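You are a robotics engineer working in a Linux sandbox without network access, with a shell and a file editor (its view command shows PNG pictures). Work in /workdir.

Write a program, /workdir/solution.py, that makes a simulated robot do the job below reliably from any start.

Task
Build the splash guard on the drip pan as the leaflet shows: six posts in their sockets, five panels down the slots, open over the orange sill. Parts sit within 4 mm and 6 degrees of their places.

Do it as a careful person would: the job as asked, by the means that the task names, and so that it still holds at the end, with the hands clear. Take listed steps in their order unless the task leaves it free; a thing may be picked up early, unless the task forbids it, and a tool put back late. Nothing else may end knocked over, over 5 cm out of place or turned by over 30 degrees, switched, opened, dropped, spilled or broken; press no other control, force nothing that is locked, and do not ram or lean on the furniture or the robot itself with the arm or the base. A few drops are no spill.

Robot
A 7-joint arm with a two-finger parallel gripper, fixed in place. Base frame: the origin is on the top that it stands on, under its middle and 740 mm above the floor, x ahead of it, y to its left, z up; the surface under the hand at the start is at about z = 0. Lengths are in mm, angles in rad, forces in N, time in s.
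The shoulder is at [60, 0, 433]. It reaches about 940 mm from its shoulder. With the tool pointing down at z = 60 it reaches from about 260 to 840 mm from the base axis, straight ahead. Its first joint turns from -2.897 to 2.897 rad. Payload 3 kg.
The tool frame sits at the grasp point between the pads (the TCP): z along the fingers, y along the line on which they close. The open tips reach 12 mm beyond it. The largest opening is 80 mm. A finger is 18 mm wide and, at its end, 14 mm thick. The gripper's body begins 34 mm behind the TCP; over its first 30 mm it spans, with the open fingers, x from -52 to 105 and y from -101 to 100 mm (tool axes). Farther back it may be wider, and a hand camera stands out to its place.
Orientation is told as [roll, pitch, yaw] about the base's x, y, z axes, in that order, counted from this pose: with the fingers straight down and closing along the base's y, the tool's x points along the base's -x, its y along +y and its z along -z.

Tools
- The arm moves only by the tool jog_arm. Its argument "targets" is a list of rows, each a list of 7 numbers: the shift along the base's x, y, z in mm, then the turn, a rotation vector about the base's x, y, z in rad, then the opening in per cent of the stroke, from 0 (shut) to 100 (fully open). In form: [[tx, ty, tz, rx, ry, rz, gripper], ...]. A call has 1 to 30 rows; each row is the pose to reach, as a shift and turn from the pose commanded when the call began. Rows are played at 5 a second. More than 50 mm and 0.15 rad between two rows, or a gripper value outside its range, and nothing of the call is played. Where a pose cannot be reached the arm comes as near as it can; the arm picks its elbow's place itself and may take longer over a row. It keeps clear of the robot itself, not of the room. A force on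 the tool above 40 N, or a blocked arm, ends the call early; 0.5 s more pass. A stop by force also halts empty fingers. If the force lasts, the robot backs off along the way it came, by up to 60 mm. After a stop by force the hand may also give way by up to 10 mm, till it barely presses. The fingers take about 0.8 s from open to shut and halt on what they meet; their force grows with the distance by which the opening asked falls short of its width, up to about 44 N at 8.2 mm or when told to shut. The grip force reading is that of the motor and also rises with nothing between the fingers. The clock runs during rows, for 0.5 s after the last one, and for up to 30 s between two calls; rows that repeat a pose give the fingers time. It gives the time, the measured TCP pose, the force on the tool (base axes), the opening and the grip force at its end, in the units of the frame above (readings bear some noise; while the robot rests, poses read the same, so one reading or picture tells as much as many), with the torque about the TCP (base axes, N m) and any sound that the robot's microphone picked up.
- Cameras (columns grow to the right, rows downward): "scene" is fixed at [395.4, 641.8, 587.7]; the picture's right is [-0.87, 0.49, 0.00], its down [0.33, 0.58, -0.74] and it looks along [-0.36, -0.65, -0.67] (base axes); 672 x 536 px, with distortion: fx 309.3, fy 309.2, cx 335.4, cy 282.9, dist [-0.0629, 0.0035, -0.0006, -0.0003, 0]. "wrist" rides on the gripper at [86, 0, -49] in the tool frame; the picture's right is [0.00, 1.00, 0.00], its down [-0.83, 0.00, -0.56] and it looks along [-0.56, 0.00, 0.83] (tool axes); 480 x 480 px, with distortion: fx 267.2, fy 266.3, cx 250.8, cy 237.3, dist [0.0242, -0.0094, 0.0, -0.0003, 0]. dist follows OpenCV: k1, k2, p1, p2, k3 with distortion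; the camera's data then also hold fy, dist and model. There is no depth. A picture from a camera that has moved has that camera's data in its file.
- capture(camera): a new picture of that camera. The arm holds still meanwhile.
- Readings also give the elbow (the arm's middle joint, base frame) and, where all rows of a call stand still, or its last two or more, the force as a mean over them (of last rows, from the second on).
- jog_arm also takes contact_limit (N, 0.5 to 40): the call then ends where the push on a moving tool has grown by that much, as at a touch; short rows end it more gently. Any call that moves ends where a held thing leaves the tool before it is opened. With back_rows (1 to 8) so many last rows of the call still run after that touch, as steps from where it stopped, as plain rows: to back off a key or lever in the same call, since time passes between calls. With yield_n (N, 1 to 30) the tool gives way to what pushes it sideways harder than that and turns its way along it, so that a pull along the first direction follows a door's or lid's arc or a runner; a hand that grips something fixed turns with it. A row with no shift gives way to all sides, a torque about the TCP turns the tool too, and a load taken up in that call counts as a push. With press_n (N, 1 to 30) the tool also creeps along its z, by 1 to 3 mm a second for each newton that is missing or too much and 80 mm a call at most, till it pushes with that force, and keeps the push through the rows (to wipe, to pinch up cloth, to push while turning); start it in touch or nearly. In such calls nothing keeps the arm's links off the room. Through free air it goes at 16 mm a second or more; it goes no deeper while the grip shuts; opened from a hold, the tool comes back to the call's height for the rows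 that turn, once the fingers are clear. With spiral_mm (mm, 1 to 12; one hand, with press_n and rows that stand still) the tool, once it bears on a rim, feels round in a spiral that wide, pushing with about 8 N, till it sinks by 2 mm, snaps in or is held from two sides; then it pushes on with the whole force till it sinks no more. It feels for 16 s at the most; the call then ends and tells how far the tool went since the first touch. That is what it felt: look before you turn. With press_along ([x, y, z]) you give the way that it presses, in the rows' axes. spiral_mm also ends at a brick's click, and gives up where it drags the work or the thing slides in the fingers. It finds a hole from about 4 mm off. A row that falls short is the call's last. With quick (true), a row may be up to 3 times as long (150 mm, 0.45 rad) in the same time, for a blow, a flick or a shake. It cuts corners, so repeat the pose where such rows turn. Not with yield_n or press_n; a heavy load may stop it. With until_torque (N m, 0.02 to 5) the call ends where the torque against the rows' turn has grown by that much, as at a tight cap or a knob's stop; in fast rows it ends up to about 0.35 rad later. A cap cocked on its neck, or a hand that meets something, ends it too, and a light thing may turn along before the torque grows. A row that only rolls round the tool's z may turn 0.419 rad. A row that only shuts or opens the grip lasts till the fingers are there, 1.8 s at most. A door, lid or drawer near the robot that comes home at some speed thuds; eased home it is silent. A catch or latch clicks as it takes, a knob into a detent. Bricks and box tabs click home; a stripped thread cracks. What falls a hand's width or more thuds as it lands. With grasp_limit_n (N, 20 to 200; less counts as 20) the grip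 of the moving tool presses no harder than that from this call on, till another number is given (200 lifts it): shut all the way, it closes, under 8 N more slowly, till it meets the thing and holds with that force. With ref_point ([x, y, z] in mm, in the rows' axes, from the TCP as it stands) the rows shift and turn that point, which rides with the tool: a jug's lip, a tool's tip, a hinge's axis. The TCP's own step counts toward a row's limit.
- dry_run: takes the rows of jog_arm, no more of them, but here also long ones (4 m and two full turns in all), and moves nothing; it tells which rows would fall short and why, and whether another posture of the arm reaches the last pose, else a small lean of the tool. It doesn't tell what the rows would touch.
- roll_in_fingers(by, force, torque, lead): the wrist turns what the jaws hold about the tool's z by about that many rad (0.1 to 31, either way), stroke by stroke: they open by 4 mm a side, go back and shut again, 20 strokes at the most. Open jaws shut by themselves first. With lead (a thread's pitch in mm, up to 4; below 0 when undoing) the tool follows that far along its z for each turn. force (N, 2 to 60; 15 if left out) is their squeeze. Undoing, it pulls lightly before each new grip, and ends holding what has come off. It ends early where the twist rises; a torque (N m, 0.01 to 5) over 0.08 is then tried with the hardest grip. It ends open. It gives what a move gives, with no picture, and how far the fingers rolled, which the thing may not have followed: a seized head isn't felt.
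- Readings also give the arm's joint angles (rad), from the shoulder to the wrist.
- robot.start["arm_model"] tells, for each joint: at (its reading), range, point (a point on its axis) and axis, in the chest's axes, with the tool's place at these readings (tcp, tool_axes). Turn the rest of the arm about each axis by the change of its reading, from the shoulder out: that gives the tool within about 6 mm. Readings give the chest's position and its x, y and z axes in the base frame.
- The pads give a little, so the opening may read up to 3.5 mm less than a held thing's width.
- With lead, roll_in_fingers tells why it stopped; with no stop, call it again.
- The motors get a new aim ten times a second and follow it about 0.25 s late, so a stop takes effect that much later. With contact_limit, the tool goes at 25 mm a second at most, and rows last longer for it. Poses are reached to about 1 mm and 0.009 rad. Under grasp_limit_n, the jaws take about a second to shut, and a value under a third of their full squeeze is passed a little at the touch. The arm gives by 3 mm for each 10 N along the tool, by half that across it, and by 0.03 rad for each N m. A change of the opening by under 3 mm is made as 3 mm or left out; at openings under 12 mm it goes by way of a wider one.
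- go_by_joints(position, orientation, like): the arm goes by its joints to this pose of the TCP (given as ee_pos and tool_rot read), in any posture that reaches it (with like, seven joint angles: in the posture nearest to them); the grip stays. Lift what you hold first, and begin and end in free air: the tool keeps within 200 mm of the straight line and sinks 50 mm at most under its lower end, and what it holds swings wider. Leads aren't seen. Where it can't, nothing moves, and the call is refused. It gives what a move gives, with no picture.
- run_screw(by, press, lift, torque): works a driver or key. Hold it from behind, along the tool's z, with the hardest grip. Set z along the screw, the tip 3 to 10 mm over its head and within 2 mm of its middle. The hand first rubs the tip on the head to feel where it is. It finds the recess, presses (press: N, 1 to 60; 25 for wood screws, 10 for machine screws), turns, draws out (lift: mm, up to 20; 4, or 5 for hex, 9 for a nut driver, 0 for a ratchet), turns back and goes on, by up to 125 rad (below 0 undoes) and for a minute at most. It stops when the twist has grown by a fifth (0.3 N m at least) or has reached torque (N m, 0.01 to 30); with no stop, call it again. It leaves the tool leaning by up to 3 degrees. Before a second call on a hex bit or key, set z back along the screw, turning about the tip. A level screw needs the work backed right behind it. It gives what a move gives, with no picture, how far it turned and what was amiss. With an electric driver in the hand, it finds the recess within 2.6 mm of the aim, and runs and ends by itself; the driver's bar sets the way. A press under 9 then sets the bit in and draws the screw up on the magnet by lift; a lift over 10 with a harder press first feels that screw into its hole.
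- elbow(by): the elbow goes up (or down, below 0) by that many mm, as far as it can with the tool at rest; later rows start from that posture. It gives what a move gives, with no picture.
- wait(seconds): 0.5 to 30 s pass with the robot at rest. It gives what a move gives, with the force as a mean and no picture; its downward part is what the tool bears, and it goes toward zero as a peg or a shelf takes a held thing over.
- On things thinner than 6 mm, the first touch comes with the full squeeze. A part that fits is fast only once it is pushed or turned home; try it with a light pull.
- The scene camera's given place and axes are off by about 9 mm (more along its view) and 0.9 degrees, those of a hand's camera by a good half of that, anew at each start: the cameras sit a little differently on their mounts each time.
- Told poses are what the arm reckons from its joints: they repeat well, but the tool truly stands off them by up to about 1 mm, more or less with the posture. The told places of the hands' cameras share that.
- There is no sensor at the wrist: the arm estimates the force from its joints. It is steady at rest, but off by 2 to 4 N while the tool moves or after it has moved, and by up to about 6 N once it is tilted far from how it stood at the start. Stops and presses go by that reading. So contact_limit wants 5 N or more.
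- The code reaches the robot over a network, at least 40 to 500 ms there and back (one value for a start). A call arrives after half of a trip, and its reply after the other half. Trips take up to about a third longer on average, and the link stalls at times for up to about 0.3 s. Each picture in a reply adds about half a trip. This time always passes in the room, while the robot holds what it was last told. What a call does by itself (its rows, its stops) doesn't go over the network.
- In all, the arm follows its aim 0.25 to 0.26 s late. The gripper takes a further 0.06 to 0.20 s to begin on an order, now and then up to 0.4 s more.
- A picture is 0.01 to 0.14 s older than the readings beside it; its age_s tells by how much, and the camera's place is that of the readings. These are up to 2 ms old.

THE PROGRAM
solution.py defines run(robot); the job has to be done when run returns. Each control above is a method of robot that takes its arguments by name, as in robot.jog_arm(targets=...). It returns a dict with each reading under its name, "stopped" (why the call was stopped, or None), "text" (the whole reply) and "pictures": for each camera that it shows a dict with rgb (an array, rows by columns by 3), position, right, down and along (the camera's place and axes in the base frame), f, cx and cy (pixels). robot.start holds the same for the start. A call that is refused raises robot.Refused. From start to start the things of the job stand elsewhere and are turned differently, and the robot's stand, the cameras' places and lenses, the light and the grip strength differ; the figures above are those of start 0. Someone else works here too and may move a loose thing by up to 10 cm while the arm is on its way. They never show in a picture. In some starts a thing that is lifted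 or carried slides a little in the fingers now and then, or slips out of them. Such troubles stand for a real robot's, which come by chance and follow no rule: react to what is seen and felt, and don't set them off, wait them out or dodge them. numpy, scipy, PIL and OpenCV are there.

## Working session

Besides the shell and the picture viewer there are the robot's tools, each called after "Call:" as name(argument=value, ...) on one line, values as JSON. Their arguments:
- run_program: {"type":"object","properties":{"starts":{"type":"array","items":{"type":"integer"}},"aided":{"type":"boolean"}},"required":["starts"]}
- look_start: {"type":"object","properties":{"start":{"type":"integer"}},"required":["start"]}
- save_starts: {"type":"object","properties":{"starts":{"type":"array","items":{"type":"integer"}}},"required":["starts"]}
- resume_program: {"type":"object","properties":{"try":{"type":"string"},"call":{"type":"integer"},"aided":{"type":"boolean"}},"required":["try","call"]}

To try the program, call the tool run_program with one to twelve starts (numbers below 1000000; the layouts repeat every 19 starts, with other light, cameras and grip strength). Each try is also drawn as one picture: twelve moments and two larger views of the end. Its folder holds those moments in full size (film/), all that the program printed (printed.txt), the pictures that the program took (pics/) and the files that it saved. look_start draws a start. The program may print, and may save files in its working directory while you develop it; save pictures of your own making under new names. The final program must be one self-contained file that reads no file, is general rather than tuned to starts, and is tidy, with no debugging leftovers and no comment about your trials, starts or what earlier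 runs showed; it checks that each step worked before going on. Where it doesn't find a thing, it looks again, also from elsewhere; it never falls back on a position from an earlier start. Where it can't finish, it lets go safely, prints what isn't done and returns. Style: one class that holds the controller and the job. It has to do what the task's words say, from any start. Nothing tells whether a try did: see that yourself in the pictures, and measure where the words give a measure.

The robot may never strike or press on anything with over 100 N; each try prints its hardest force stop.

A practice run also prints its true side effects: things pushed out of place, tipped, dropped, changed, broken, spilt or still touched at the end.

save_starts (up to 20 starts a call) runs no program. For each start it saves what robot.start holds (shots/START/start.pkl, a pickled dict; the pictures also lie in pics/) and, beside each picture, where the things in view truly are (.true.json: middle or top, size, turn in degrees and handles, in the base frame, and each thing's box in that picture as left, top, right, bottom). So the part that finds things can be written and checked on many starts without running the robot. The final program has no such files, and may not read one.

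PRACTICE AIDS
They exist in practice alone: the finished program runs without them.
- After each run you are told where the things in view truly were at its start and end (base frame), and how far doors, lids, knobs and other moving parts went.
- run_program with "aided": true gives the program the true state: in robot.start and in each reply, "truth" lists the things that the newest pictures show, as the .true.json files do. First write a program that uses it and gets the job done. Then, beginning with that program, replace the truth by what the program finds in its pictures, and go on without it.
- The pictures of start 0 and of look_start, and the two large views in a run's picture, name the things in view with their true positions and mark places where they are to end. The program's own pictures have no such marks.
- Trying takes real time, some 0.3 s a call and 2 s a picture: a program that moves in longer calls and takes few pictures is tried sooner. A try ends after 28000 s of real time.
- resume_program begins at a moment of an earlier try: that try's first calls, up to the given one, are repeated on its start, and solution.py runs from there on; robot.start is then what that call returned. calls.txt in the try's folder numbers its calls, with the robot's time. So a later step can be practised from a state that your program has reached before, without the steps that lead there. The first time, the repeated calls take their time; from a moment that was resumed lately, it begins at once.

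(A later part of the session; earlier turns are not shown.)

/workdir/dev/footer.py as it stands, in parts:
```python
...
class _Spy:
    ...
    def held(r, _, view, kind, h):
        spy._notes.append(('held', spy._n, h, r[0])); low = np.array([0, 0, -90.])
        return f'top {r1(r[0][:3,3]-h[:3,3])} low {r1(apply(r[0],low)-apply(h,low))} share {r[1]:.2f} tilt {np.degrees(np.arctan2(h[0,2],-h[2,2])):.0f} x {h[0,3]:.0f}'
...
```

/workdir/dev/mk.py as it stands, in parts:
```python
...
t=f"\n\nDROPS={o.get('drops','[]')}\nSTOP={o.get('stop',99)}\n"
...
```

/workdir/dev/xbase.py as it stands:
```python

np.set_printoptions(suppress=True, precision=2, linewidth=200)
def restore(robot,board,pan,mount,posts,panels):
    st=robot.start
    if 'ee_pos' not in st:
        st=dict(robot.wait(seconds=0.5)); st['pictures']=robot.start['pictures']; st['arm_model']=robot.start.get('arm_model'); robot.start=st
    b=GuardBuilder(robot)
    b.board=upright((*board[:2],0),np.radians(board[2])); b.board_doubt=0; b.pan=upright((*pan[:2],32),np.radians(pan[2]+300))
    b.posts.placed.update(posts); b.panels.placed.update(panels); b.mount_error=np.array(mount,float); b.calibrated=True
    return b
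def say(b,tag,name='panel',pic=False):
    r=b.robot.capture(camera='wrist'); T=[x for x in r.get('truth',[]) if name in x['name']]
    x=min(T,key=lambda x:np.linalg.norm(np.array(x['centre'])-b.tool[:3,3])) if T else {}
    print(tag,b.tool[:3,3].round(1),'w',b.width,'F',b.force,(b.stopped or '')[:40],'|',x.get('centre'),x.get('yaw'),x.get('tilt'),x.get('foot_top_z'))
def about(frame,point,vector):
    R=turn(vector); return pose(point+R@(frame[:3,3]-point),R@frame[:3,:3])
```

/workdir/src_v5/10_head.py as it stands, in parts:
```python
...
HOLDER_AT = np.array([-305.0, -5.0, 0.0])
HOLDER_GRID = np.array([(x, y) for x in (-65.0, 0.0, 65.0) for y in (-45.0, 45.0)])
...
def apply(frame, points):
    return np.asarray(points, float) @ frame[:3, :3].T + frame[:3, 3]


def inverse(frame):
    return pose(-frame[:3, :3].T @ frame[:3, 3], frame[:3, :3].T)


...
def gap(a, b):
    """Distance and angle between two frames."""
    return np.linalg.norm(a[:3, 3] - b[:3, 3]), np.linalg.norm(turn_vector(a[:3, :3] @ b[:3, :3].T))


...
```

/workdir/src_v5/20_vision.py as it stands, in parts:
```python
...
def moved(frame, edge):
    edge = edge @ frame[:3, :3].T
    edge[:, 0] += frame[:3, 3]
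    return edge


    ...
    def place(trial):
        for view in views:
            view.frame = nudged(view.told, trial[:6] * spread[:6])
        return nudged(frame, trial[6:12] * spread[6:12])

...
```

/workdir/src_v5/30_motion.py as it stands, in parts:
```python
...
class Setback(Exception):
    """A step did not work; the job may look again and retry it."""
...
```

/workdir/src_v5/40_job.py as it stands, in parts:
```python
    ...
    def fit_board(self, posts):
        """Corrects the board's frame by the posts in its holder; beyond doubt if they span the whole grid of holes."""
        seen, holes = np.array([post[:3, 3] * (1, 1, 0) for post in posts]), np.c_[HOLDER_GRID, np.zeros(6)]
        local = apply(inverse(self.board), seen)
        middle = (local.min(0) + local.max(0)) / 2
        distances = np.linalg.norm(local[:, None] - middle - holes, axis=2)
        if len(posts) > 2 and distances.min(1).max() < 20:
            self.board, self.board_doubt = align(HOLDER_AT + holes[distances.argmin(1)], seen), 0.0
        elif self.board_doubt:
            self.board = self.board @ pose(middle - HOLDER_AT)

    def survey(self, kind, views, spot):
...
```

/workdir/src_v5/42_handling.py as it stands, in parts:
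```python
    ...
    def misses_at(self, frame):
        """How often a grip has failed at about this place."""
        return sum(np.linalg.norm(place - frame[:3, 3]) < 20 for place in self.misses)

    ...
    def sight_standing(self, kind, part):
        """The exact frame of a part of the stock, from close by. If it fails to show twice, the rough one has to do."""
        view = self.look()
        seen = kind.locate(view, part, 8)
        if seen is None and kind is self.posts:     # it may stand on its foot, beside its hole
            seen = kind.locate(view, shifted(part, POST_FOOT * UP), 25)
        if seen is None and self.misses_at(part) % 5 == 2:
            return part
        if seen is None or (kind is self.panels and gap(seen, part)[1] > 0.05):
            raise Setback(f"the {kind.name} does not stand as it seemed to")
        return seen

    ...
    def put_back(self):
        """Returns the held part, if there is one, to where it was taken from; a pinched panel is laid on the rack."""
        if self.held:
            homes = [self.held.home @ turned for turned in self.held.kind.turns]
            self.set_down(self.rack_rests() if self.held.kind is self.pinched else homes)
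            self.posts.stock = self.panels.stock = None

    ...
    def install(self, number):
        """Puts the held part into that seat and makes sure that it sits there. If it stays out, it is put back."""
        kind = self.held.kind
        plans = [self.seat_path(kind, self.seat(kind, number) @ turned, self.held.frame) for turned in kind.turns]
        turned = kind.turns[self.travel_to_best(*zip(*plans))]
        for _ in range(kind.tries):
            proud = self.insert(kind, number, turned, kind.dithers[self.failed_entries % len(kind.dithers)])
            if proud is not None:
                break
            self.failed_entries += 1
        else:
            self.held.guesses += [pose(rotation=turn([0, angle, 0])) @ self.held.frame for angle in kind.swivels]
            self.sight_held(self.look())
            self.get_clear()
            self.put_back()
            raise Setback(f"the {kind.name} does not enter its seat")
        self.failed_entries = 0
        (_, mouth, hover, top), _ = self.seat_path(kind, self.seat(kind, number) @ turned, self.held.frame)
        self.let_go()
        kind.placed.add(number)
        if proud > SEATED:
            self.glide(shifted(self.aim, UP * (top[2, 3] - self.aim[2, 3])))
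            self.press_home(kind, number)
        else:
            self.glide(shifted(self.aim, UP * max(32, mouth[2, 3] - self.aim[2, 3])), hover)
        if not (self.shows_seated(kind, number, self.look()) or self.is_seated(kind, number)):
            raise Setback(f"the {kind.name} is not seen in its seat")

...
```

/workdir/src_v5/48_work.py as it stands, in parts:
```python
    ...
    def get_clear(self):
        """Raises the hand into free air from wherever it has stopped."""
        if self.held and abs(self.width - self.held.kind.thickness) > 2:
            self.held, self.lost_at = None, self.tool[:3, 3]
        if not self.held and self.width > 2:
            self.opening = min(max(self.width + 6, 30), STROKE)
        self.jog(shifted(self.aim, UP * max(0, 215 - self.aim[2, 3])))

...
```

```bash
cd /workdir && python3 - <<'E'
f='src/42_handling.py'; t=open(f).read()
a="""        if seen is None or (kind is self.panels and gap(seen, part)[1] > 0.05):
            raise Setback(f"the {kind.name} does not stand as it seemed to")
"""
b="""        if seen is None:
            raise Setback(f"the {kind.name} does not stand as it seemed to")
        if kind is self.panels and max(gap(frame, self.board)[1] for frame in (seen, part)) > 0.04:
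            raise Setback("the panel sticks askew in the rack")
"""
assert a in t; t=t.replace(a,b)
a="""            self.get_clear()
            self.put_back()
            raise Setback(f"the {kind.name} does not enter its seat")
"""
b="""            self.misses += [self.held.home[:3, 3]] * self.failed_entries
            self.get_clear()
            self.put_back()
            raise Setback(f"the {kind.name} does not enter its seat")
"""
assert a in t; t=t.replace(a,b)
a='"""How often a grip has failed at about this place."""'
b='"""How often a part at about this place has failed to be gripped, or to enter its seat afterwards."""'
assert a in t; t=t.replace(a,b)
open(f,'w').write(t)
E
grep -n "def gap" -A5 src/*.py; grep -n "def standing_parts" -A22 src/30_motion.py; cat dev/inject.py; python3 dev/mk.py "resume=((529,84,-135),(485,162,-153.5),[2.2073,2.3704,5.0038,-0.0022,0.002,-0.0045],[0,1,2,3,4,5],[])"
```

```text
src/10_head.py:130:def gap(a, b):
src/10_head.py-131-    """Distance and angle between two frames."""
src/10_head.py-132-    return np.linalg.norm(a[:3, 3] - b[:3, 3]), np.linalg.norm(turn_vector(a[:3, :3] @ b[:3, :3].T))
src/10_head.py-133-
src/10_head.py-134-
src/10_head.py-135-def hand_pose(position, yaw, tilt=0.0):
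298:    def standing_parts(self, kind):
299-        return (kind.stock or []) + [self.seat(kind, number) for number in kind.placed]
300-
301-    def obstacles(self, without=None):
302-        """Points on everything tall that the hand has to keep clear of, but for the part that stands at without."""
303-        parts = [apply(frame, kind.points) for kind in (self.posts, self.panels) for frame in self.standing_parts(kind)
304-                 if without is None or np.linalg.norm((frame - without)[:2, 3]) > 10]
305-        return np.vstack([apply(self.board, LEAFLET), apply(self.pan, SILL)] + parts)
306-
307-    def ground_under(self, points):
308-        """The height of the bench, the board or the pan under each point."""
309-        local = apply(inverse(self.board), points)[..., None, :2]
310-        over = ((local > GROUND[:, 0, :2]) & (local < GROUND[:, 1, :2])).all(-1)
311-        apothem = (apply(inverse(self.pan), points) @ heading((np.arange(6) + 0.5) * np.pi / 3).T).max(-1)
312-        pan = np.select([apothem < PAN_INSIDE, apothem < PAN_OUTSIDE], [PAN_FLOOR_Z, RIM_Z], 0.0)
313-        return np.maximum((over * GROUND[:, 1, 2]).max(-1), pan)
314-
315-    def ground_room(self, frame, points):
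316-        """How far these points of the frame keep above the ground."""
317-        points = apply(frame, points)
318-        return (points[:, 2] - self.ground_under(points)).min()
319-
320-    def crowding(self, tools, without=None, opening=28.0):
class _Done(BaseException): pass
def _inject():
    G=GuardBuilder; glide,install=G.glide,G.install; n=[0]
    def g(s,*t,**o):
        import sys
        if s.held and len(t)==2 and sys._getframe(1).f_code.co_name=='fetch':
            for d in DROPS:
                if d[0]==s.held.kind.name and d[1]==len(s.held.kind.placed):
                    DROPS.remove(d)
                    if len(d)==2:
                        way=(sys._getframe(1).f_locals['seat']-t[1])[:3,3]@s.board[:3,:3]*RNG.uniform(.1,.9)
                        d+=(100,*way[:2]) if RNG.random()<.4 else (RNG.uniform(55,90),*(RNG.uniform(4,12)*heading(RNG.uniform(0,7)))[:2])
                    print('DROP',d[:2],np.round(d[2:]))
                    f=min(1,d[2]/100); top=pose(t[0][:3,3]*(1-f)+t[1][:3,3]*f,t[1][:3,:3])
                    end=shifted(top,s.board[:3,:3]@(d[3],d[4],0))
                    s.jog(t[0],top)
                    if np.hypot(d[3],d[4])>110:
                        ends=[pose(end[:3,3],turn(UP*a)@turn(s.board[:3,0]*(d+(0,))[5])@end[:3,:3]) for a in (0,.5,-.5)]; end=ends[s.travel_to_best([[e] for e in ends])]
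                    rows=s.as_rows(s.rows_to([end],15)+[end]*4)
                    for r in rows[-6:]: r[6]=min(100,(s.held.kind.thickness+6)/.8)
                    s.note(s.robot.jog_arm(targets=rows)); s.aim=s.tool; s.jog(shifted(s.aim,UP*max(0,215-s.aim[2,3]))); s.set_opening(0); raise Setback('DEV DROP')
        return glide(s,*t,**o)
    def i(s,number):
        r=install(s,number); n[0]+=1
        if n[0]>=STOP: raise _Done
        return r
    G.glide,G.install=g,i
    def loud(f):
        def w(s):
            try: return f(s)
            except (ValueError,cv2.error):
                import traceback; print(traceback.format_exc()); raise
        return w
    G.step,G.regain_footing=loud(G.step),loud(G.regain_footing)
def run(robot):
    global RNG,DROPS
    RNG=np.random.default_rng(int(robot.start['pictures']['wrist']['rgb'].sum()))
    DROPS=[(d,int(RNG.integers(6 if d=='post' else 5))) if isinstance(d,str) else d for d in DROPS]
    _inject()
    try:
        if not RESUME: return GuardBuilder(robot).build()
        b=restore(robot,*RESUME); b.opening=0 if b.width<2 else b.opening
        if 'experiment' in globals(): return experiment(b)
        b.regain_footing(); b.build()
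    except _Done: print('STOPPED')
DROPS=[]
STOP=99
RESUME=((529,84,-135),(485,162,-153.5),[2.2073,2.3704,5.0038,-0.0022,0.002,-0.0045],[0,1,2,3,4,5],[])
```

```bash
cd /workdir && python3 - <<'E'
f='src/40_job.py'; t=open(f).read()
a='''        """Corrects the board's frame by the posts in its holder; beyond doubt if they span the whole grid of holes."""
        seen, holes = np.array([post[:3, 3] * (1, 1, 0) for post in posts]), np.c_[HOLDER_GRID, np.zeros(6)]
        local = apply(inverse(self.board), seen)
'''
b='''        """Corrects the board's frame by the posts in its holder; beyond doubt if they span the whole grid of holes.

        A part of the stock tells the frame less exactly than all of it, so it counts only if the board has moved.
        """
        seen, holes = np.array([post[:3, 3] * (1, 1, 0) for post in posts]), np.c_[HOLDER_GRID, np.zeros(6)]
        local = apply(inverse(self.board), seen)
        moved_by = np.median(np.linalg.norm(local[:, None] - HOLDER_AT - holes, axis=2).min(1))
        if len(posts) < len(holes) and moved_by < 4 and not self.board_doubt:
            return
'''
assert a in t; t=t.replace(a,b)
open(f,'w').write(t)
E
python3 dev/wrap.py; python3 dev/mk.py "resume=((529,84,-135),(485,162,-153.5),[2.2073,2.3704,5.0038,-0.0022,0.002,-0.0045],[0,1,2,3,4,5],[])"
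```

```text
DROPS=[]
STOP=99
RESUME=((529,84,-135),(485,162,-153.5),[2.2073,2.3704,5.0038,-0.0022,0.002,-0.0045],[0,1,2,3,4,5],[])
```

Call:
resume_program(try="087_start1054", call=158, aided=true)

```text
start 1054: the program ran to its end; ended at 240 s after 0 calls; force stops 0; side effects: none; picture: runs/090_start1054/film.png
truly, at the start (base frame, mm): hexagonal drip pan middle [484.0, 162.0, 27.0], turned -154.0 degrees; slotted corner post middle [755.0, 380.0, 60.0], turned -135.0 degrees; slotted corner post middle [709.0, 334.0, 60.0], turned -110.0 degrees; slotted corner post middle [663.0, 288.0, 60.0], turned -85.0 degrees; slotted corner post middle [819.0, 317.0, 60.0], turned -60.0 degrees; slotted corner post middle [773.0, 271.0, 60.0], turned -35.0 degrees; slotted corner post middle [727.0, 225.0, 60.0], turned -10.0 degrees; guard panel middle [246.0, -58.0, 48.0], turned -135.0 degrees; guard panel middle [280.0, -92.0, 48.0], turned -135.0 degrees; guard panel middle [314.0, -126.0, 48.0], turned -135.0 degrees; guard panel middle [348.0, -160.0, 48.0], turned -135.0 degrees; guard panel middle [382.0, -194.0, 48.0], turned -135.0 degrees; splash guard kit board middle [529.0, 83.0, 14.0], turned -135.0 degrees
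truly, at the end (base frame, mm): hexagonal drip pan middle [484.0, 161.0, 27.0], turned -154.0 degrees; slotted corner post middle [493.0, 296.0, 66.0], turned -153.0 degrees; slotted corner post middle [605.0, 221.0, 66.0], turned -94.0 degrees; slotted corner post middle [597.0, 86.0, 66.0], turned -154.0 degrees; slotted corner post middle [372.0, 236.0, 66.0], turned 146.0 degrees; slotted corner post middle [363.0, 102.0, 66.0], turned -153.0 degrees; slotted corner post middle [476.0, 26.0, 66.0], turned -94.0 degrees; guard panel middle [246.0, -58.0, 48.0], turned -135.0 degrees; guard panel middle [280.0, -92.0, 48.0], turned -135.0 degrees; guard panel middle [314.0, -126.0, 48.0], turned -135.0 degrees; guard panel middle [348.0, -160.0, 48.0], turned -135.0 degrees; guard panel middle [375.0, -197.0, 60.0], turned -131.0 degrees; splash guard kit board middle [529.0, 83.0, 14.0], turned -135.0 degrees; splash guard leaflet middle [718.0, -106.0, 133.0], turned -135.0 degrees
```

```bash
cd /workdir && ls -d runs/089* runs/090*; cat runs/090_start1054/printed.txt | cut -c1-250 | head -30; grep -n "def __init__" -A28 src/30_motion.py
```

```text
runs/090_start1054
Traceback (most recent call last):
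  File "solution.py", line 2170, in run
    try: _run(spy)
         ~~~~^^^^^
  File "solution.py", line 2095, in run
    RNG=np.random.default_rng(int(robot.start['pictures']['wrist']['rgb'].sum()))
                                  ~~~~~~~~~~~~~~~~~~~~~~~^^^^^^^^^
KeyError: 'wrist'

cpu 0
                                                                                                                                                                                                                                                          
16:    def __init__(self, robot):
17-        self.robot = robot
18-        self.setbacks = (Setback, robot.Refused, ValueError, cv2.error)     # the last two: a fit that breaks down
19-        self.chain = arm_chain(robot.start)
20-        self.note(robot.start)
21-        self.aim = self.tool
22-        self.opening = min(self.width, STROKE)
23-        self.mount = inverse(self.tool) @ camera_frame(robot.start["pictures"]["wrist"])
24-        self.mount_error = np.zeros(6)
25-        self.board = self.board_doubt = None
26-        self.pan = None
27-        self.calibrated = False
28-        self.posts, self.panels = post_kind(), panel_kind()
29-        self.pinched = pinched_kind(self.panels)
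30-        self.held = None
31-        self.lost_at = None
32-        self.misses = []
33-        self.failed_entries = 0
34-        self.random = np.random.default_rng(0)
35-
36-    # ------------------------------------------------------------ moving
37-
38-    def note(self, reply):
39-        self.tool = pose(reply["ee_pos"], Rotation.from_euler("xyz", reply["tool_rot"]).as_matrix() @ DOWNWARD)
40-        self.joints = np.array(reply["joint angles"], float)
41-        self.force = np.array(reply["wrist_force"], float)
42-        self.width = reply["gripper_width"]
43-        self.stopped = reply["stopped"]
44-ls: cannot access 'runs/089*': No such file or directory
```

Call:
resume_program(try="087_start1054", call=159, aided=true)

```text
start 1054: the program ran to its end; ended at 502 s after 154 calls; force stops 0; side effects: none; picture: runs/091_start1054/film.png
truly, at the start (base frame, mm): hexagonal drip pan middle [484.0, 162.0, 27.0], turned -154.0 degrees; slotted corner post middle [755.0, 380.0, 60.0], turned -135.0 degrees; slotted corner post middle [709.0, 334.0, 60.0], turned -110.0 degrees; slotted corner post middle [663.0, 288.0, 60.0], turned -85.0 degrees; slotted corner post middle [819.0, 317.0, 60.0], turned -60.0 degrees; slotted corner post middle [773.0, 271.0, 60.0], turned -35.0 degrees; slotted corner post middle [727.0, 225.0, 60.0], turned -10.0 degrees; guard panel middle [246.0, -58.0, 48.0], turned -135.0 degrees; guard panel middle [280.0, -92.0, 48.0], turned -135.0 degrees; guard panel middle [314.0, -126.0, 48.0], turned -135.0 degrees; guard panel middle [348.0, -160.0, 48.0], turned -135.0 degrees; guard panel middle [382.0, -194.0, 48.0], turned -135.0 degrees; splash guard kit board middle [529.0, 83.0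, 14.0], turned -135.0 degrees
truly, at the end (base frame, mm): hexagonal drip pan middle [484.0, 161.0, 27.0], turned -154.0 degrees; slotted corner post middle [493.0, 296.0, 66.0], turned -154.0 degrees; slotted corner post middle [606.0, 221.0, 66.0], turned -94.0 degrees; slotted corner post middle [597.0, 86.0, 66.0], turned -153.0 degrees; slotted corner post middle [372.0, 236.0, 66.0], turned 147.0 degrees; slotted corner post middle [363.0, 101.0, 66.0], turned -154.0 degrees; slotted corner post middle [476.0, 27.0, 66.0], turned -93.0 degrees; guard panel middle [549.0, 258.0, 72.0], turned -34.0 degrees; guard panel middle [419.0, 64.0, 72.0], turned -34.0 degrees; guard panel middle [601.0, 153.0, 72.0], turned -94.0 degrees; guard panel middle [536.0, 57.0, 72.0], turned -154.0 degrees; guard panel middle [368.0, 169.0, 72.0], turned -94.0 degrees; splash guard kit board middle [529.0, 83.0, 14.0], turned -135.0 degrees; splash guard leaflet middle [718.0, -106.0, 133.0], turned -135.0 degrees
```

```bash
cd /workdir && grep -v "^  #" runs/091_start1054/printed.txt | cut -c1-190
```

```text
find_pan@3 [0.0, 0.0, 0.0] [0.0, 0.0, 0.0]
inspect@3 {0, 1, 2, 3, 4, 5} set()
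survey_rack@6 [[312.8, 88.9], [302.0, 44.2], [302.0, -4.0], [302.0, -51.9], [299.8, -99.9]]
Setback: the panel sticks askew in the rack.
find_pan@13 [0.0, 0.0, 0.0] [0.0, 0.0, 0.0]
inspect@13 {0, 1, 2, 3, 4, 5} set()
survey_rack@16 [[312.0, 88.9], [301.3, 44.1], [302.0, -4.0], [301.2, -52.0], [300.5, -100.0]]
fit_held@25 top [-0.9, -0.1, 0.9] low [-0.0, -0.1, 0.9] share 0.59 tilt -0 x 0
fit_held@29 top [0.4, 0.1, -1.2] low [-0.4, 0.1, -1.2] share 0.66 tilt -1 x -1
sight_corners@29 2:[-1.4, -0.7] 3:[-1.0, -1.3] 4:[-0.7, -1.7]
insert@31 proud -0.1
install@34 == panel 2
Setback: the panel sticks askew in the rack.
find_pan@41 [0.0, 0.0, 0.0] [0.0, 0.0, 0.0]
inspect@41 {0, 1, 2, 3, 4, 5} {2}
survey_rack@44 [[312.0, 88.4], [302.0, -4.5], [301.2, -52.6], [300.5, -100.8]]
fit_held@53 top [-1.0, 0.0, 0.1] low [-0.7, 0.1, 0.1] share 0.56 tilt -0 x 0
fit_held@57 top [-0.1, 0.0, -0.2] low [-0.4, -0.2, -0.2] share 0.62 tilt -0 x -1
sight_corners@57 3:[-0.4, 0.2] 4:[-0.5, -0.3] 5:[-0.7, 0.4]
insert@59 proud 0.0
install@62 == panel 3
fit_held@71 top [-0.4, 0.0, -0.2] low [-0.4, 0.0, -0.2] share 0.59 tilt 0 x 0
fit_held@75 top [-0.2, -0.1, 0.4] low [-0.1, -0.1, 0.4] share 0.63 tilt -0 x -0
sight_corners@75 0:[0.1, 0.6] 1:[-0.0, 0.0] 2:[0.0, -0.1]
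insert@77 proud -0.2
install@80 == panel 1
fit_held@89 top [0.2, -0.0, -0.4] low [0.5, 0.0, -0.4] share 0.56 tilt 0 x 12
fit_held@93 top [0.1, -0.0, -0.0] low [0.0, 0.0, -0.0] share 0.64 tilt -0 x 12
sight_corners@93 0:[-0.5, 0.1] 4:[-0.1, -0.1] 5:[-0.1, 0.1]
insert@95 proud -0.3
install@98 == panel 4
Setback: the panel sticks askew in the rack.
find_pan@105 [0.0, 0.0, 0.0] [0.0, 0.0, 0.0]
inspect@105 {0, 1, 2, 3, 4, 5} {1, 2, 3, 4}
survey_rack@108 [[312.0, 88.6]]
search_fallen@118 n=3 ([374.6, -197.1, 60.9], [88.7, -11.5, 48.6]) mark 0.61 truth ([375.0, -197.0, 60.0], 12, -131.0)
search_fallen@124 n=3 ([374.6, -196.3, 61.8], [-88.3, -11.3, 48.2]) mark 0.81 truth ([375.0, -197.0, 60.0], 12, -131.0)
fit_held@138 top [1.1, -0.1, -1.1] low [0.2, -0.1, -1.1] share 0.53 tilt -0 x 0
fit_held@147 top [-0.0, -0.1, 0.2] low [0.1, 0.1, 0.2] share 0.47 tilt 1 x 1
sight_corners@147 0:[0.2, 0.1] 1:[0.3, -0.3] 5:[0.5, 0.3]
insert@149 proud -1.3
install@152 == panel 0
find_pan@154 [-0.6, -1.0, 0.0] [0.0, 0.0, 0.1]
inspect@154 {0, 1, 2, 3, 4, 5} {0, 1, 2, 3, 4}
The splash guard is built.
cpu 47
                                                                                                                                                                                              
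```

```bash
cd /workdir && python3 dev/mk.py "resume=((529,84,-135),(485,162,-153.5),[2.2073,2.3704,5.0038,-0.0022,0.002,-0.0045],[0,1,2,3,4,5],[])" && sed -i 's/for frame in (seen, part)) > 0.04:/for frame in (seen, part)) > 0.4:/' solution.py && grep -c "> 0.4:" solution.py
```

```text
DROPS=[]
STOP=99
RESUME=((529,84,-135),(485,162,-153.5),[2.2073,2.3704,5.0038,-0.0022,0.002,-0.0045],[0,1,2,3,4,5],[])
2
```

Call:
resume_program(try="087_start1054", call=159, aided=true)

```text
start 1054: the program ran to its end; ended at 1673 s after 745 calls; force stops 0; side effects: none; picture: runs/092_start1054/film.png
truly, at the start (base frame, mm): hexagonal drip pan middle [484.0, 162.0, 27.0], turned -154.0 degrees; slotted corner post middle [755.0, 380.0, 60.0], turned -135.0 degrees; slotted corner post middle [709.0, 334.0, 60.0], turned -110.0 degrees; slotted corner post middle [663.0, 288.0, 60.0], turned -85.0 degrees; slotted corner post middle [819.0, 317.0, 60.0], turned -60.0 degrees; slotted corner post middle [773.0, 271.0, 60.0], turned -35.0 degrees; slotted corner post middle [727.0, 225.0, 60.0], turned -10.0 degrees; guard panel middle [246.0, -58.0, 48.0], turned -135.0 degrees; guard panel middle [280.0, -92.0, 48.0], turned -135.0 degrees; guard panel middle [314.0, -126.0, 48.0], turned -135.0 degrees; guard panel middle [348.0, -160.0, 48.0], turned -135.0 degrees; guard panel middle [382.0, -194.0, 48.0], turned -135.0 degrees; splash guard kit board middle [529.0, 83.0, 14.0], turned -135.0 degrees
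truly, at the end (base frame, mm): hexagonal drip pan middle [484.0, 161.0, 27.0], turned -154.0 degrees; slotted corner post middle [493.0, 296.0, 66.0], turned -154.0 degrees; slotted corner post middle [605.0, 221.0, 66.0], turned -94.0 degrees; slotted corner post middle [597.0, 86.0, 66.0], turned -154.0 degrees; slotted corner post middle [372.0, 237.0, 66.0], turned 146.0 degrees; slotted corner post middle [363.0, 102.0, 66.0], turned -154.0 degrees; slotted corner post middle [475.0, 27.0, 66.0], turned -94.0 degrees; guard panel middle [549.0, 258.0, 72.0], turned -34.0 degrees; guard panel middle [419.0, 64.0, 72.0], turned -34.0 degrees; guard panel middle [601.0, 153.0, 72.0], turned -94.0 degrees; guard panel middle [536.0, 56.0, 72.0], turned -154.0 degrees; guard panel middle [353.0, -157.0, 30.0], turned 45.0 degrees; splash guard leaflet middle [718.0, -106.0, 133.0], turned -135.0 degrees; splash guard kit board middle [529.0, 83.0, 14.0], turned -135.0 degrees
```

```bash
cd /workdir && cat src/*.py > solution.py; grep -v "^  #" $(ls -d runs/09*_start1054 | tail -1)/printed.txt | grep -v -E "^(find_pan|inspect|sight_corners)" | cut -c1-190
```

```text
survey_rack@6 [[312.7, 89.2], [302.0, 44.4], [301.2, -3.7], [301.2, -51.5], [301.2, -99.5]]
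fit_held@15 top [3.0, -0.3, 0.1] low [2.7, -0.3, 0.1] share 0.40 tilt 0 x 0
fit_held@19 top [-0.3, -0.1, 1.0] low [0.6, -0.0, 1.0] share 0.39 tilt 0 x 3
insert@23 OUT
fit_held@24 top [4.6, 0.1, -0.0] low [10.1, 0.2, -0.2] share 0.56 tilt -0 x 3
fit_held@24 top [-1.0, -0.0, -4.3] low [-8.0, 0.1, -2.7] share 0.52 tilt -15 x 1
fit_held@24 top [0.8, -0.0, -2.5] low [0.3, 0.3, -2.4] share 0.49 tilt -8 x 2
fit_held@24 top [-0.5, -0.3, 1.3] low [-16.3, 0.0, -2.3] share 0.71 tilt 8 x 4
fit_held@24 top [-0.8, -0.3, -0.0] low [-6.7, -0.0, -1.8] share 0.71 tilt 15 x 5
set_down@33 w=21.9
put_back@33 done
Setback: the panel does not enter its seat.
survey_rack@39 [[322.3, 91.8], [302.0, 44.0], [301.3, -4.0], [301.3, -51.9], [300.5, -100.0]]
fit_held@48 top [-1.9, -0.1, 1.1] low [-1.2, -0.0, 1.1] share 0.59 tilt -0 x 0
fit_held@52 top [0.7, 0.1, -1.5] low [0.0, 0.0, -1.5] share 0.65 tilt -0 x -2
insert@54 proud 0.0
install@57 == panel 2
Setback: the panel does not stand as it seemed to.
survey_rack@67 [[323.0, 92.0], [301.2, -4.0], [301.3, -52.0], [299.7, -100.0]]
fit_held@76 top [-0.3, 0.0, 0.1] low [-0.5, 0.1, 0.1] share 0.60 tilt -0 x 0
fit_held@80 top [-0.2, -0.0, 0.2] low [-0.1, -0.1, 0.2] share 0.60 tilt 0 x -0
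insert@82 proud -0.6
install@85 == panel 3
fit_held@94 top [-0.2, 0.0, -0.0] low [-0.1, 0.0, -0.0] share 0.59 tilt -0 x 0
fit_held@98 top [0.1, 0.0, -0.2] low [0.1, -0.1, -0.2] share 0.67 tilt -0 x -0
insert@100 proud 0.0
install@103 == panel 1
fit_held@112 top [1.0, -0.0, -0.3] low [0.8, -0.1, -0.3] share 0.53 tilt 0 x 12
fit_held@116 top [0.2, -0.1, -0.1] low [0.2, 0.1, -0.1] share 0.65 tilt 0 x 13
insert@118 proud -0.2
install@121 == panel 4
fit_held@130 top [-0.4, 0.0, -0.2] low [0.2, 0.0, -0.2] share 0.29 tilt -0 x 0
fit_held@134 top [7.0, 0.2, 2.2] low [6.2, -0.2, 2.2] share 0.33 tilt -0 x 0
insert@138 OUT
fit_held@139 top [2.0, -0.3, -3.4] low [5.9, -0.2, -3.5] share 0.44 tilt -0 x 0
fit_held@139 top [-3.0, -0.0, -0.0] low [-4.0, -0.2, 0.2] share 0.39 tilt -15 x -2
fit_held@139 top [0.4, -0.1, 0.5] low [1.3, -0.0, 0.4] share 0.39 tilt -8 x -1
fit_held@139 top [12.7, 0.3, 0.3] low [13.5, 0.9, 0.4] share 0.56 tilt 8 x 1
fit_held@139 top [13.2, 0.4, -7.1] low [23.7, -0.2, -5.0] share 0.53 tilt 15 x 2
set_down@147 w=21.9
put_back@147 done
Setback: the panel does not enter its seat.
survey_rack@157 []
search_fallen@163 n=3 ([425.5, -238.0, 11.6], [2.3, -0.2, 44.1]) mark 0.98 truth ([426.0, -237.0, 10.0], 90, -136.0)
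search_fallen@169 n=3 ([425.1, -237.9, 11.5], [2.9, -0.7, 43.7]) mark 0.98 truth ([426.0, -237.0, 10.0], 90, -136.0)
drag@179 w=60.0
survey_rack@183 []
search_fallen@189 n=3 ([404.4, -300.5, 10.3], [5.2, -0.9, 72.6]) mark 0.96 truth ([404.0, -300.0, 7.0], 95, -107.0)
search_fallen@195 n=3 ([404.0, -300.1, 9.3], [-3.8, 1.5, -107.3]) mark 0.97 truth ([404.0, -300.0, 7.0], 95, -107.0)
drag@203 w=0.0
survey_rack@207 []
search_fallen@213 n=3 ([305.3, -395.8, 7.1], [-0.4, -1.9, 72.5]) mark 0.96 truth ([306.0, -396.0, 6.0], 90, -107.0)
search_fallen@219 n=3 ([306.1, -395.6, 7.2], [-0.6, 3.1, -107.1]) mark 0.97 truth ([306.0, -396.0, 6.0], 90, -107.0)
drag@226 w=0.0
survey_rack@230 []
search_fallen@236 n=3 ([304.8, -400.2, 6.7], [1.8, 0.2, 73.0]) mark 0.94 truth ([306.0, -399.0, 2.0], 90, -107.0)
search_fallen@242 n=3 ([306.8, -398.5, 3.3], [-1.0, -1.1, -107.1]) mark 0.96 truth ([306.0, -399.0, 2.0], 90, -107.0)
ODD 257 ['heard: thud', 'stopped: the held thing left the tool; the commanded pose is now the measured one']
Setback: the held thing left the tool; the commanded pose is now the measured one.
survey_rack@265 []
search_fallen@273 n=3 ([360.6, -145.6, 31.2], [-0.8, 0.1, 54.0]) mark 1.00 truth ([361.0, -146.0, 30.0], 90, -125.0)
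search_fallen@280 n=3 ([360.3, -145.7, 31.2], [0.3, 0.0, -125.5]) mark 1.00 truth ([361.0, -146.0, 30.0], 90, -125.0)
drag@287 w=0.0
survey_rack@292 []
search_fallen@298 n=3 ([366.3, -158.5, 31.6], [-1.5, 1.3, 54.2]) mark 1.00 truth ([366.0, -158.0, 30.0], 90, -126.0)
search_fallen@304 n=3 ([366.1, -158.4, 31.7], [-1.3, 0.6, 54.1]) mark 1.00 truth ([366.0, -158.0, 30.0], 90, -126.0)
fit_held@319 top [1.5, 0.0, -1.3] low [1.3, 0.0, -0.9] share 0.72 tilt -38 x -0
pinch@319 w=79.1
DRY 325 would fall short: row 3 (row 3: the arm would meet the robot's body; short by 28.0 mm and 0.0 rad; no clear posture reaches the last pose from here; i
DRY 329 would fall short: row 3 (row 3: the arm would meet the robot's body; short by 31.0 mm and 0.0 rad; no clear posture reaches the last pose from here; i
DRY 332 would fall short: row 3 (row 3: the arm would meet the robot's body; short by 30.0 mm and 0.0 rad; no clear posture reaches the last pose from here; i
DRY 338 would fall short: row 3 (row 3: the arm would meet the robot's body; short by 31.0 mm and 0.0 rad; no clear posture reaches the last pose from here; i
Setback: no posture of the arm gets there.
set_down@353 w=0.0
put_back@353 done
survey_rack@361 []
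search_fallen@367 n=3 ([350.6, -159.3, 31.8], [0.0, -0.9, -135.1]) mark 1.00 truth ([351.0, -160.0, 30.0], 90, 45.0)
search_fallen@373 n=3 ([350.6, -159.6, 31.3], [0.0, 0.1, 44.7]) mark 1.00 truth ([351.0, -160.0, 30.0], 90, 45.0)
fit_held@386 top [0.8, 0.0, -0.5] low [0.9, 0.0, -0.6] share 0.70 tilt 6 x 0
pinch@386 w=79.1
DRY 396 would fall short: row 3 (row 3: the arm would meet the robot's body; short by 30.0 mm and 0.0 rad; no clear posture reaches the last pose from here; i
DRY 399 would fall short: row 3 (row 3: the arm would meet the robot's body; short by 30.0 mm and 0.0 rad; no clear posture reaches the last pose from here; i
DRY 402 would fall short: row 3 (row 3: the arm would meet the robot's body; short by 30.0 mm and 0.0 rad; no clear posture reaches the last pose from here; i
DRY 409 would fall short: row 3 (row 3: the arm would meet the robot's body; short by 31.0 mm and 0.0 rad; no clear posture reaches the last pose from here; i
Setback: no posture of the arm gets there.
set_down@421 w=0.0
put_back@421 done
survey_rack@429 []
search_fallen@438 n=3 ([352.5, -157.4, 32.5], [1.5, -1.4, -134.5]) mark 1.00 truth ([352.0, -158.0, 30.0], 90, 45.0)
search_fallen@444 n=3 ([352.6, -157.4, 31.6], [0.0, -0.3, -135.0]) mark 1.00 truth ([352.0, -158.0, 30.0], 90, 45.0)
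fit_held@457 top [0.4, 0.0, -1.2] low [0.5, 0.0, -1.5] share 0.76 tilt 55 x 0
pinch@457 w=79.1
DRY 463 would fall short: row 3 (row 3: the arm would meet the robot's body; short by 28.0 mm and 0.0 rad; no clear posture reaches the last pose from here; i
DRY 467 would fall short: row 3 (row 3: the arm would meet the robot's body; short by 30.0 mm and 0.0 rad; no clear posture reaches the last pose from here; i
DRY 470 would fall short: row 3 (row 3: the arm would meet the robot's body; short by 30.0 mm and 0.0 rad; no clear posture reaches the last pose from here; i
DRY 476 would fall short: row 3 (row 3: the arm would meet the robot's body; short by 31.0 mm and 0.0 rad; no clear posture reaches the last pose from here; i
Setback: no posture of the arm gets there.
set_down@491 w=0.0
put_back@491 done
survey_rack@498 []
search_fallen@506 n=3 ([350.8, -160.1, 30.9], [-0.5, -1.6, 44.6]) mark 1.00 truth ([351.0, -159.0, 30.0], 90, -135.0)
search_fallen@513 n=3 ([350.5, -159.5, 31.4], [0.5, -0.4, 44.9]) mark 1.00 truth ([351.0, -159.0, 30.0], 90, -135.0)
fit_held@526 top [0.7, 0.1, -1.0] low [0.5, 0.1, -0.7] share 0.76 tilt -40 x -0
pinch@526 w=79.1
DRY 532 would fall short: row 3 (row 3: the arm would meet the robot's body; short by 28.0 mm and 0.0 rad; no clear posture reaches the last pose from here; i
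DRY 536 would fall short: row 3 (row 3: the arm would meet the robot's body; short by 30.0 mm and 0.0 rad; no clear posture reaches the last pose from here; i
DRY 539 would fall short: row 3 (row 3: the arm would meet the robot's body; short by 30.0 mm and 0.0 rad; no clear posture reaches the last pose from here; i
DRY 545 would fall short: row 3 (row 3: the arm would meet the robot's body; short by 31.0 mm and 0.0 rad; no clear posture reaches the last pose from here; i
Setback: no posture of the arm gets there.
set_down@560 w=0.0
put_back@560 done
survey_rack@568 []
search_fallen@574 n=3 ([350.9, -160.6, 33.4], [1.2, 0.2, -135.3]) mark 1.00 truth ([351.0, -160.0, 30.0], 90, 45.0)
search_fallen@580 n=3 ([350.9, -159.8, 31.8], [-0.1, 0.6, 45.3]) mark 1.00 truth ([351.0, -160.0, 30.0], 90, 45.0)
fit_held@593 top [1.0, -0.1, -1.3] low [1.0, -0.1, -0.7] share 0.69 tilt -1 x 0
pinch@593 w=79.1
DRY 603 would fall short: row 3 (row 3: the arm would meet the robot's body; short by 31.0 mm and 0.0 rad; no clear posture reaches the last pose from here; i
DRY 606 would fall short: row 3 (row 3: the arm would meet the robot's body; short by 28.0 mm and 0.0 rad; no clear posture reaches the last pose from here; i
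DRY 609 would fall short: row 3 (row 3: the arm would meet the robot's body; short by 31.0 mm and 0.0 rad; no clear posture reaches the last pose from here; i
DRY 612 would fall short: row 3 (row 3: the arm would meet the robot's body; short by 28.0 mm and 0.0 rad; no clear posture reaches the last pose from here; i
DRY 615 would fall short: row 3 (row 3: the arm would meet the robot's body; short by 33.0 mm and 0.0 rad; no clear posture reaches the last pose from here; i
Setback: no posture of the arm gets there.
set_down@630 w=0.0
put_back@630 done
survey_rack@638 []
search_fallen@646 n=3 ([353.3, -157.9, 32.4], [1.5, -1.8, -134.9]) mark 1.00 truth ([354.0, -158.0, 30.0], 90, -135.0)
search_fallen@652 n=3 ([353.6, -157.9, 31.2], [0.1, 0.7, 45.0]) mark 1.00 truth ([354.0, -158.0, 30.0], 90, -135.0)
fit_held@665 top [1.1, 0.0, -0.6] low [1.0, 0.0, -0.1] share 0.75 tilt -34 x -0
pinch@665 w=79.1
DRY 671 would fall short: row 3 (row 3: the arm would meet the robot's body; short by 28.0 mm and 0.0 rad; no clear posture reaches the last pose from here; i
DRY 675 would fall short: row 3 (row 3: the arm would meet the robot's body; short by 31.0 mm and 0.0 rad; no clear posture reaches the last pose from here; i
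DRY 678 would fall short: row 3 (row 3: the arm would meet the robot's body; short by 30.0 mm and 0.0 rad; no clear posture reaches the last pose from here; i
DRY 684 would fall short: row 3 (row 3: the arm would meet the robot's body; short by 31.0 mm and 0.0 rad; no clear posture reaches the last pose from here; i
Setback: no posture of the arm gets there.
set_down@699 w=0.0
put_back@699 done
Not done: not in place: panel 1.
cpu 348
                                                                                                                                                                                              
```

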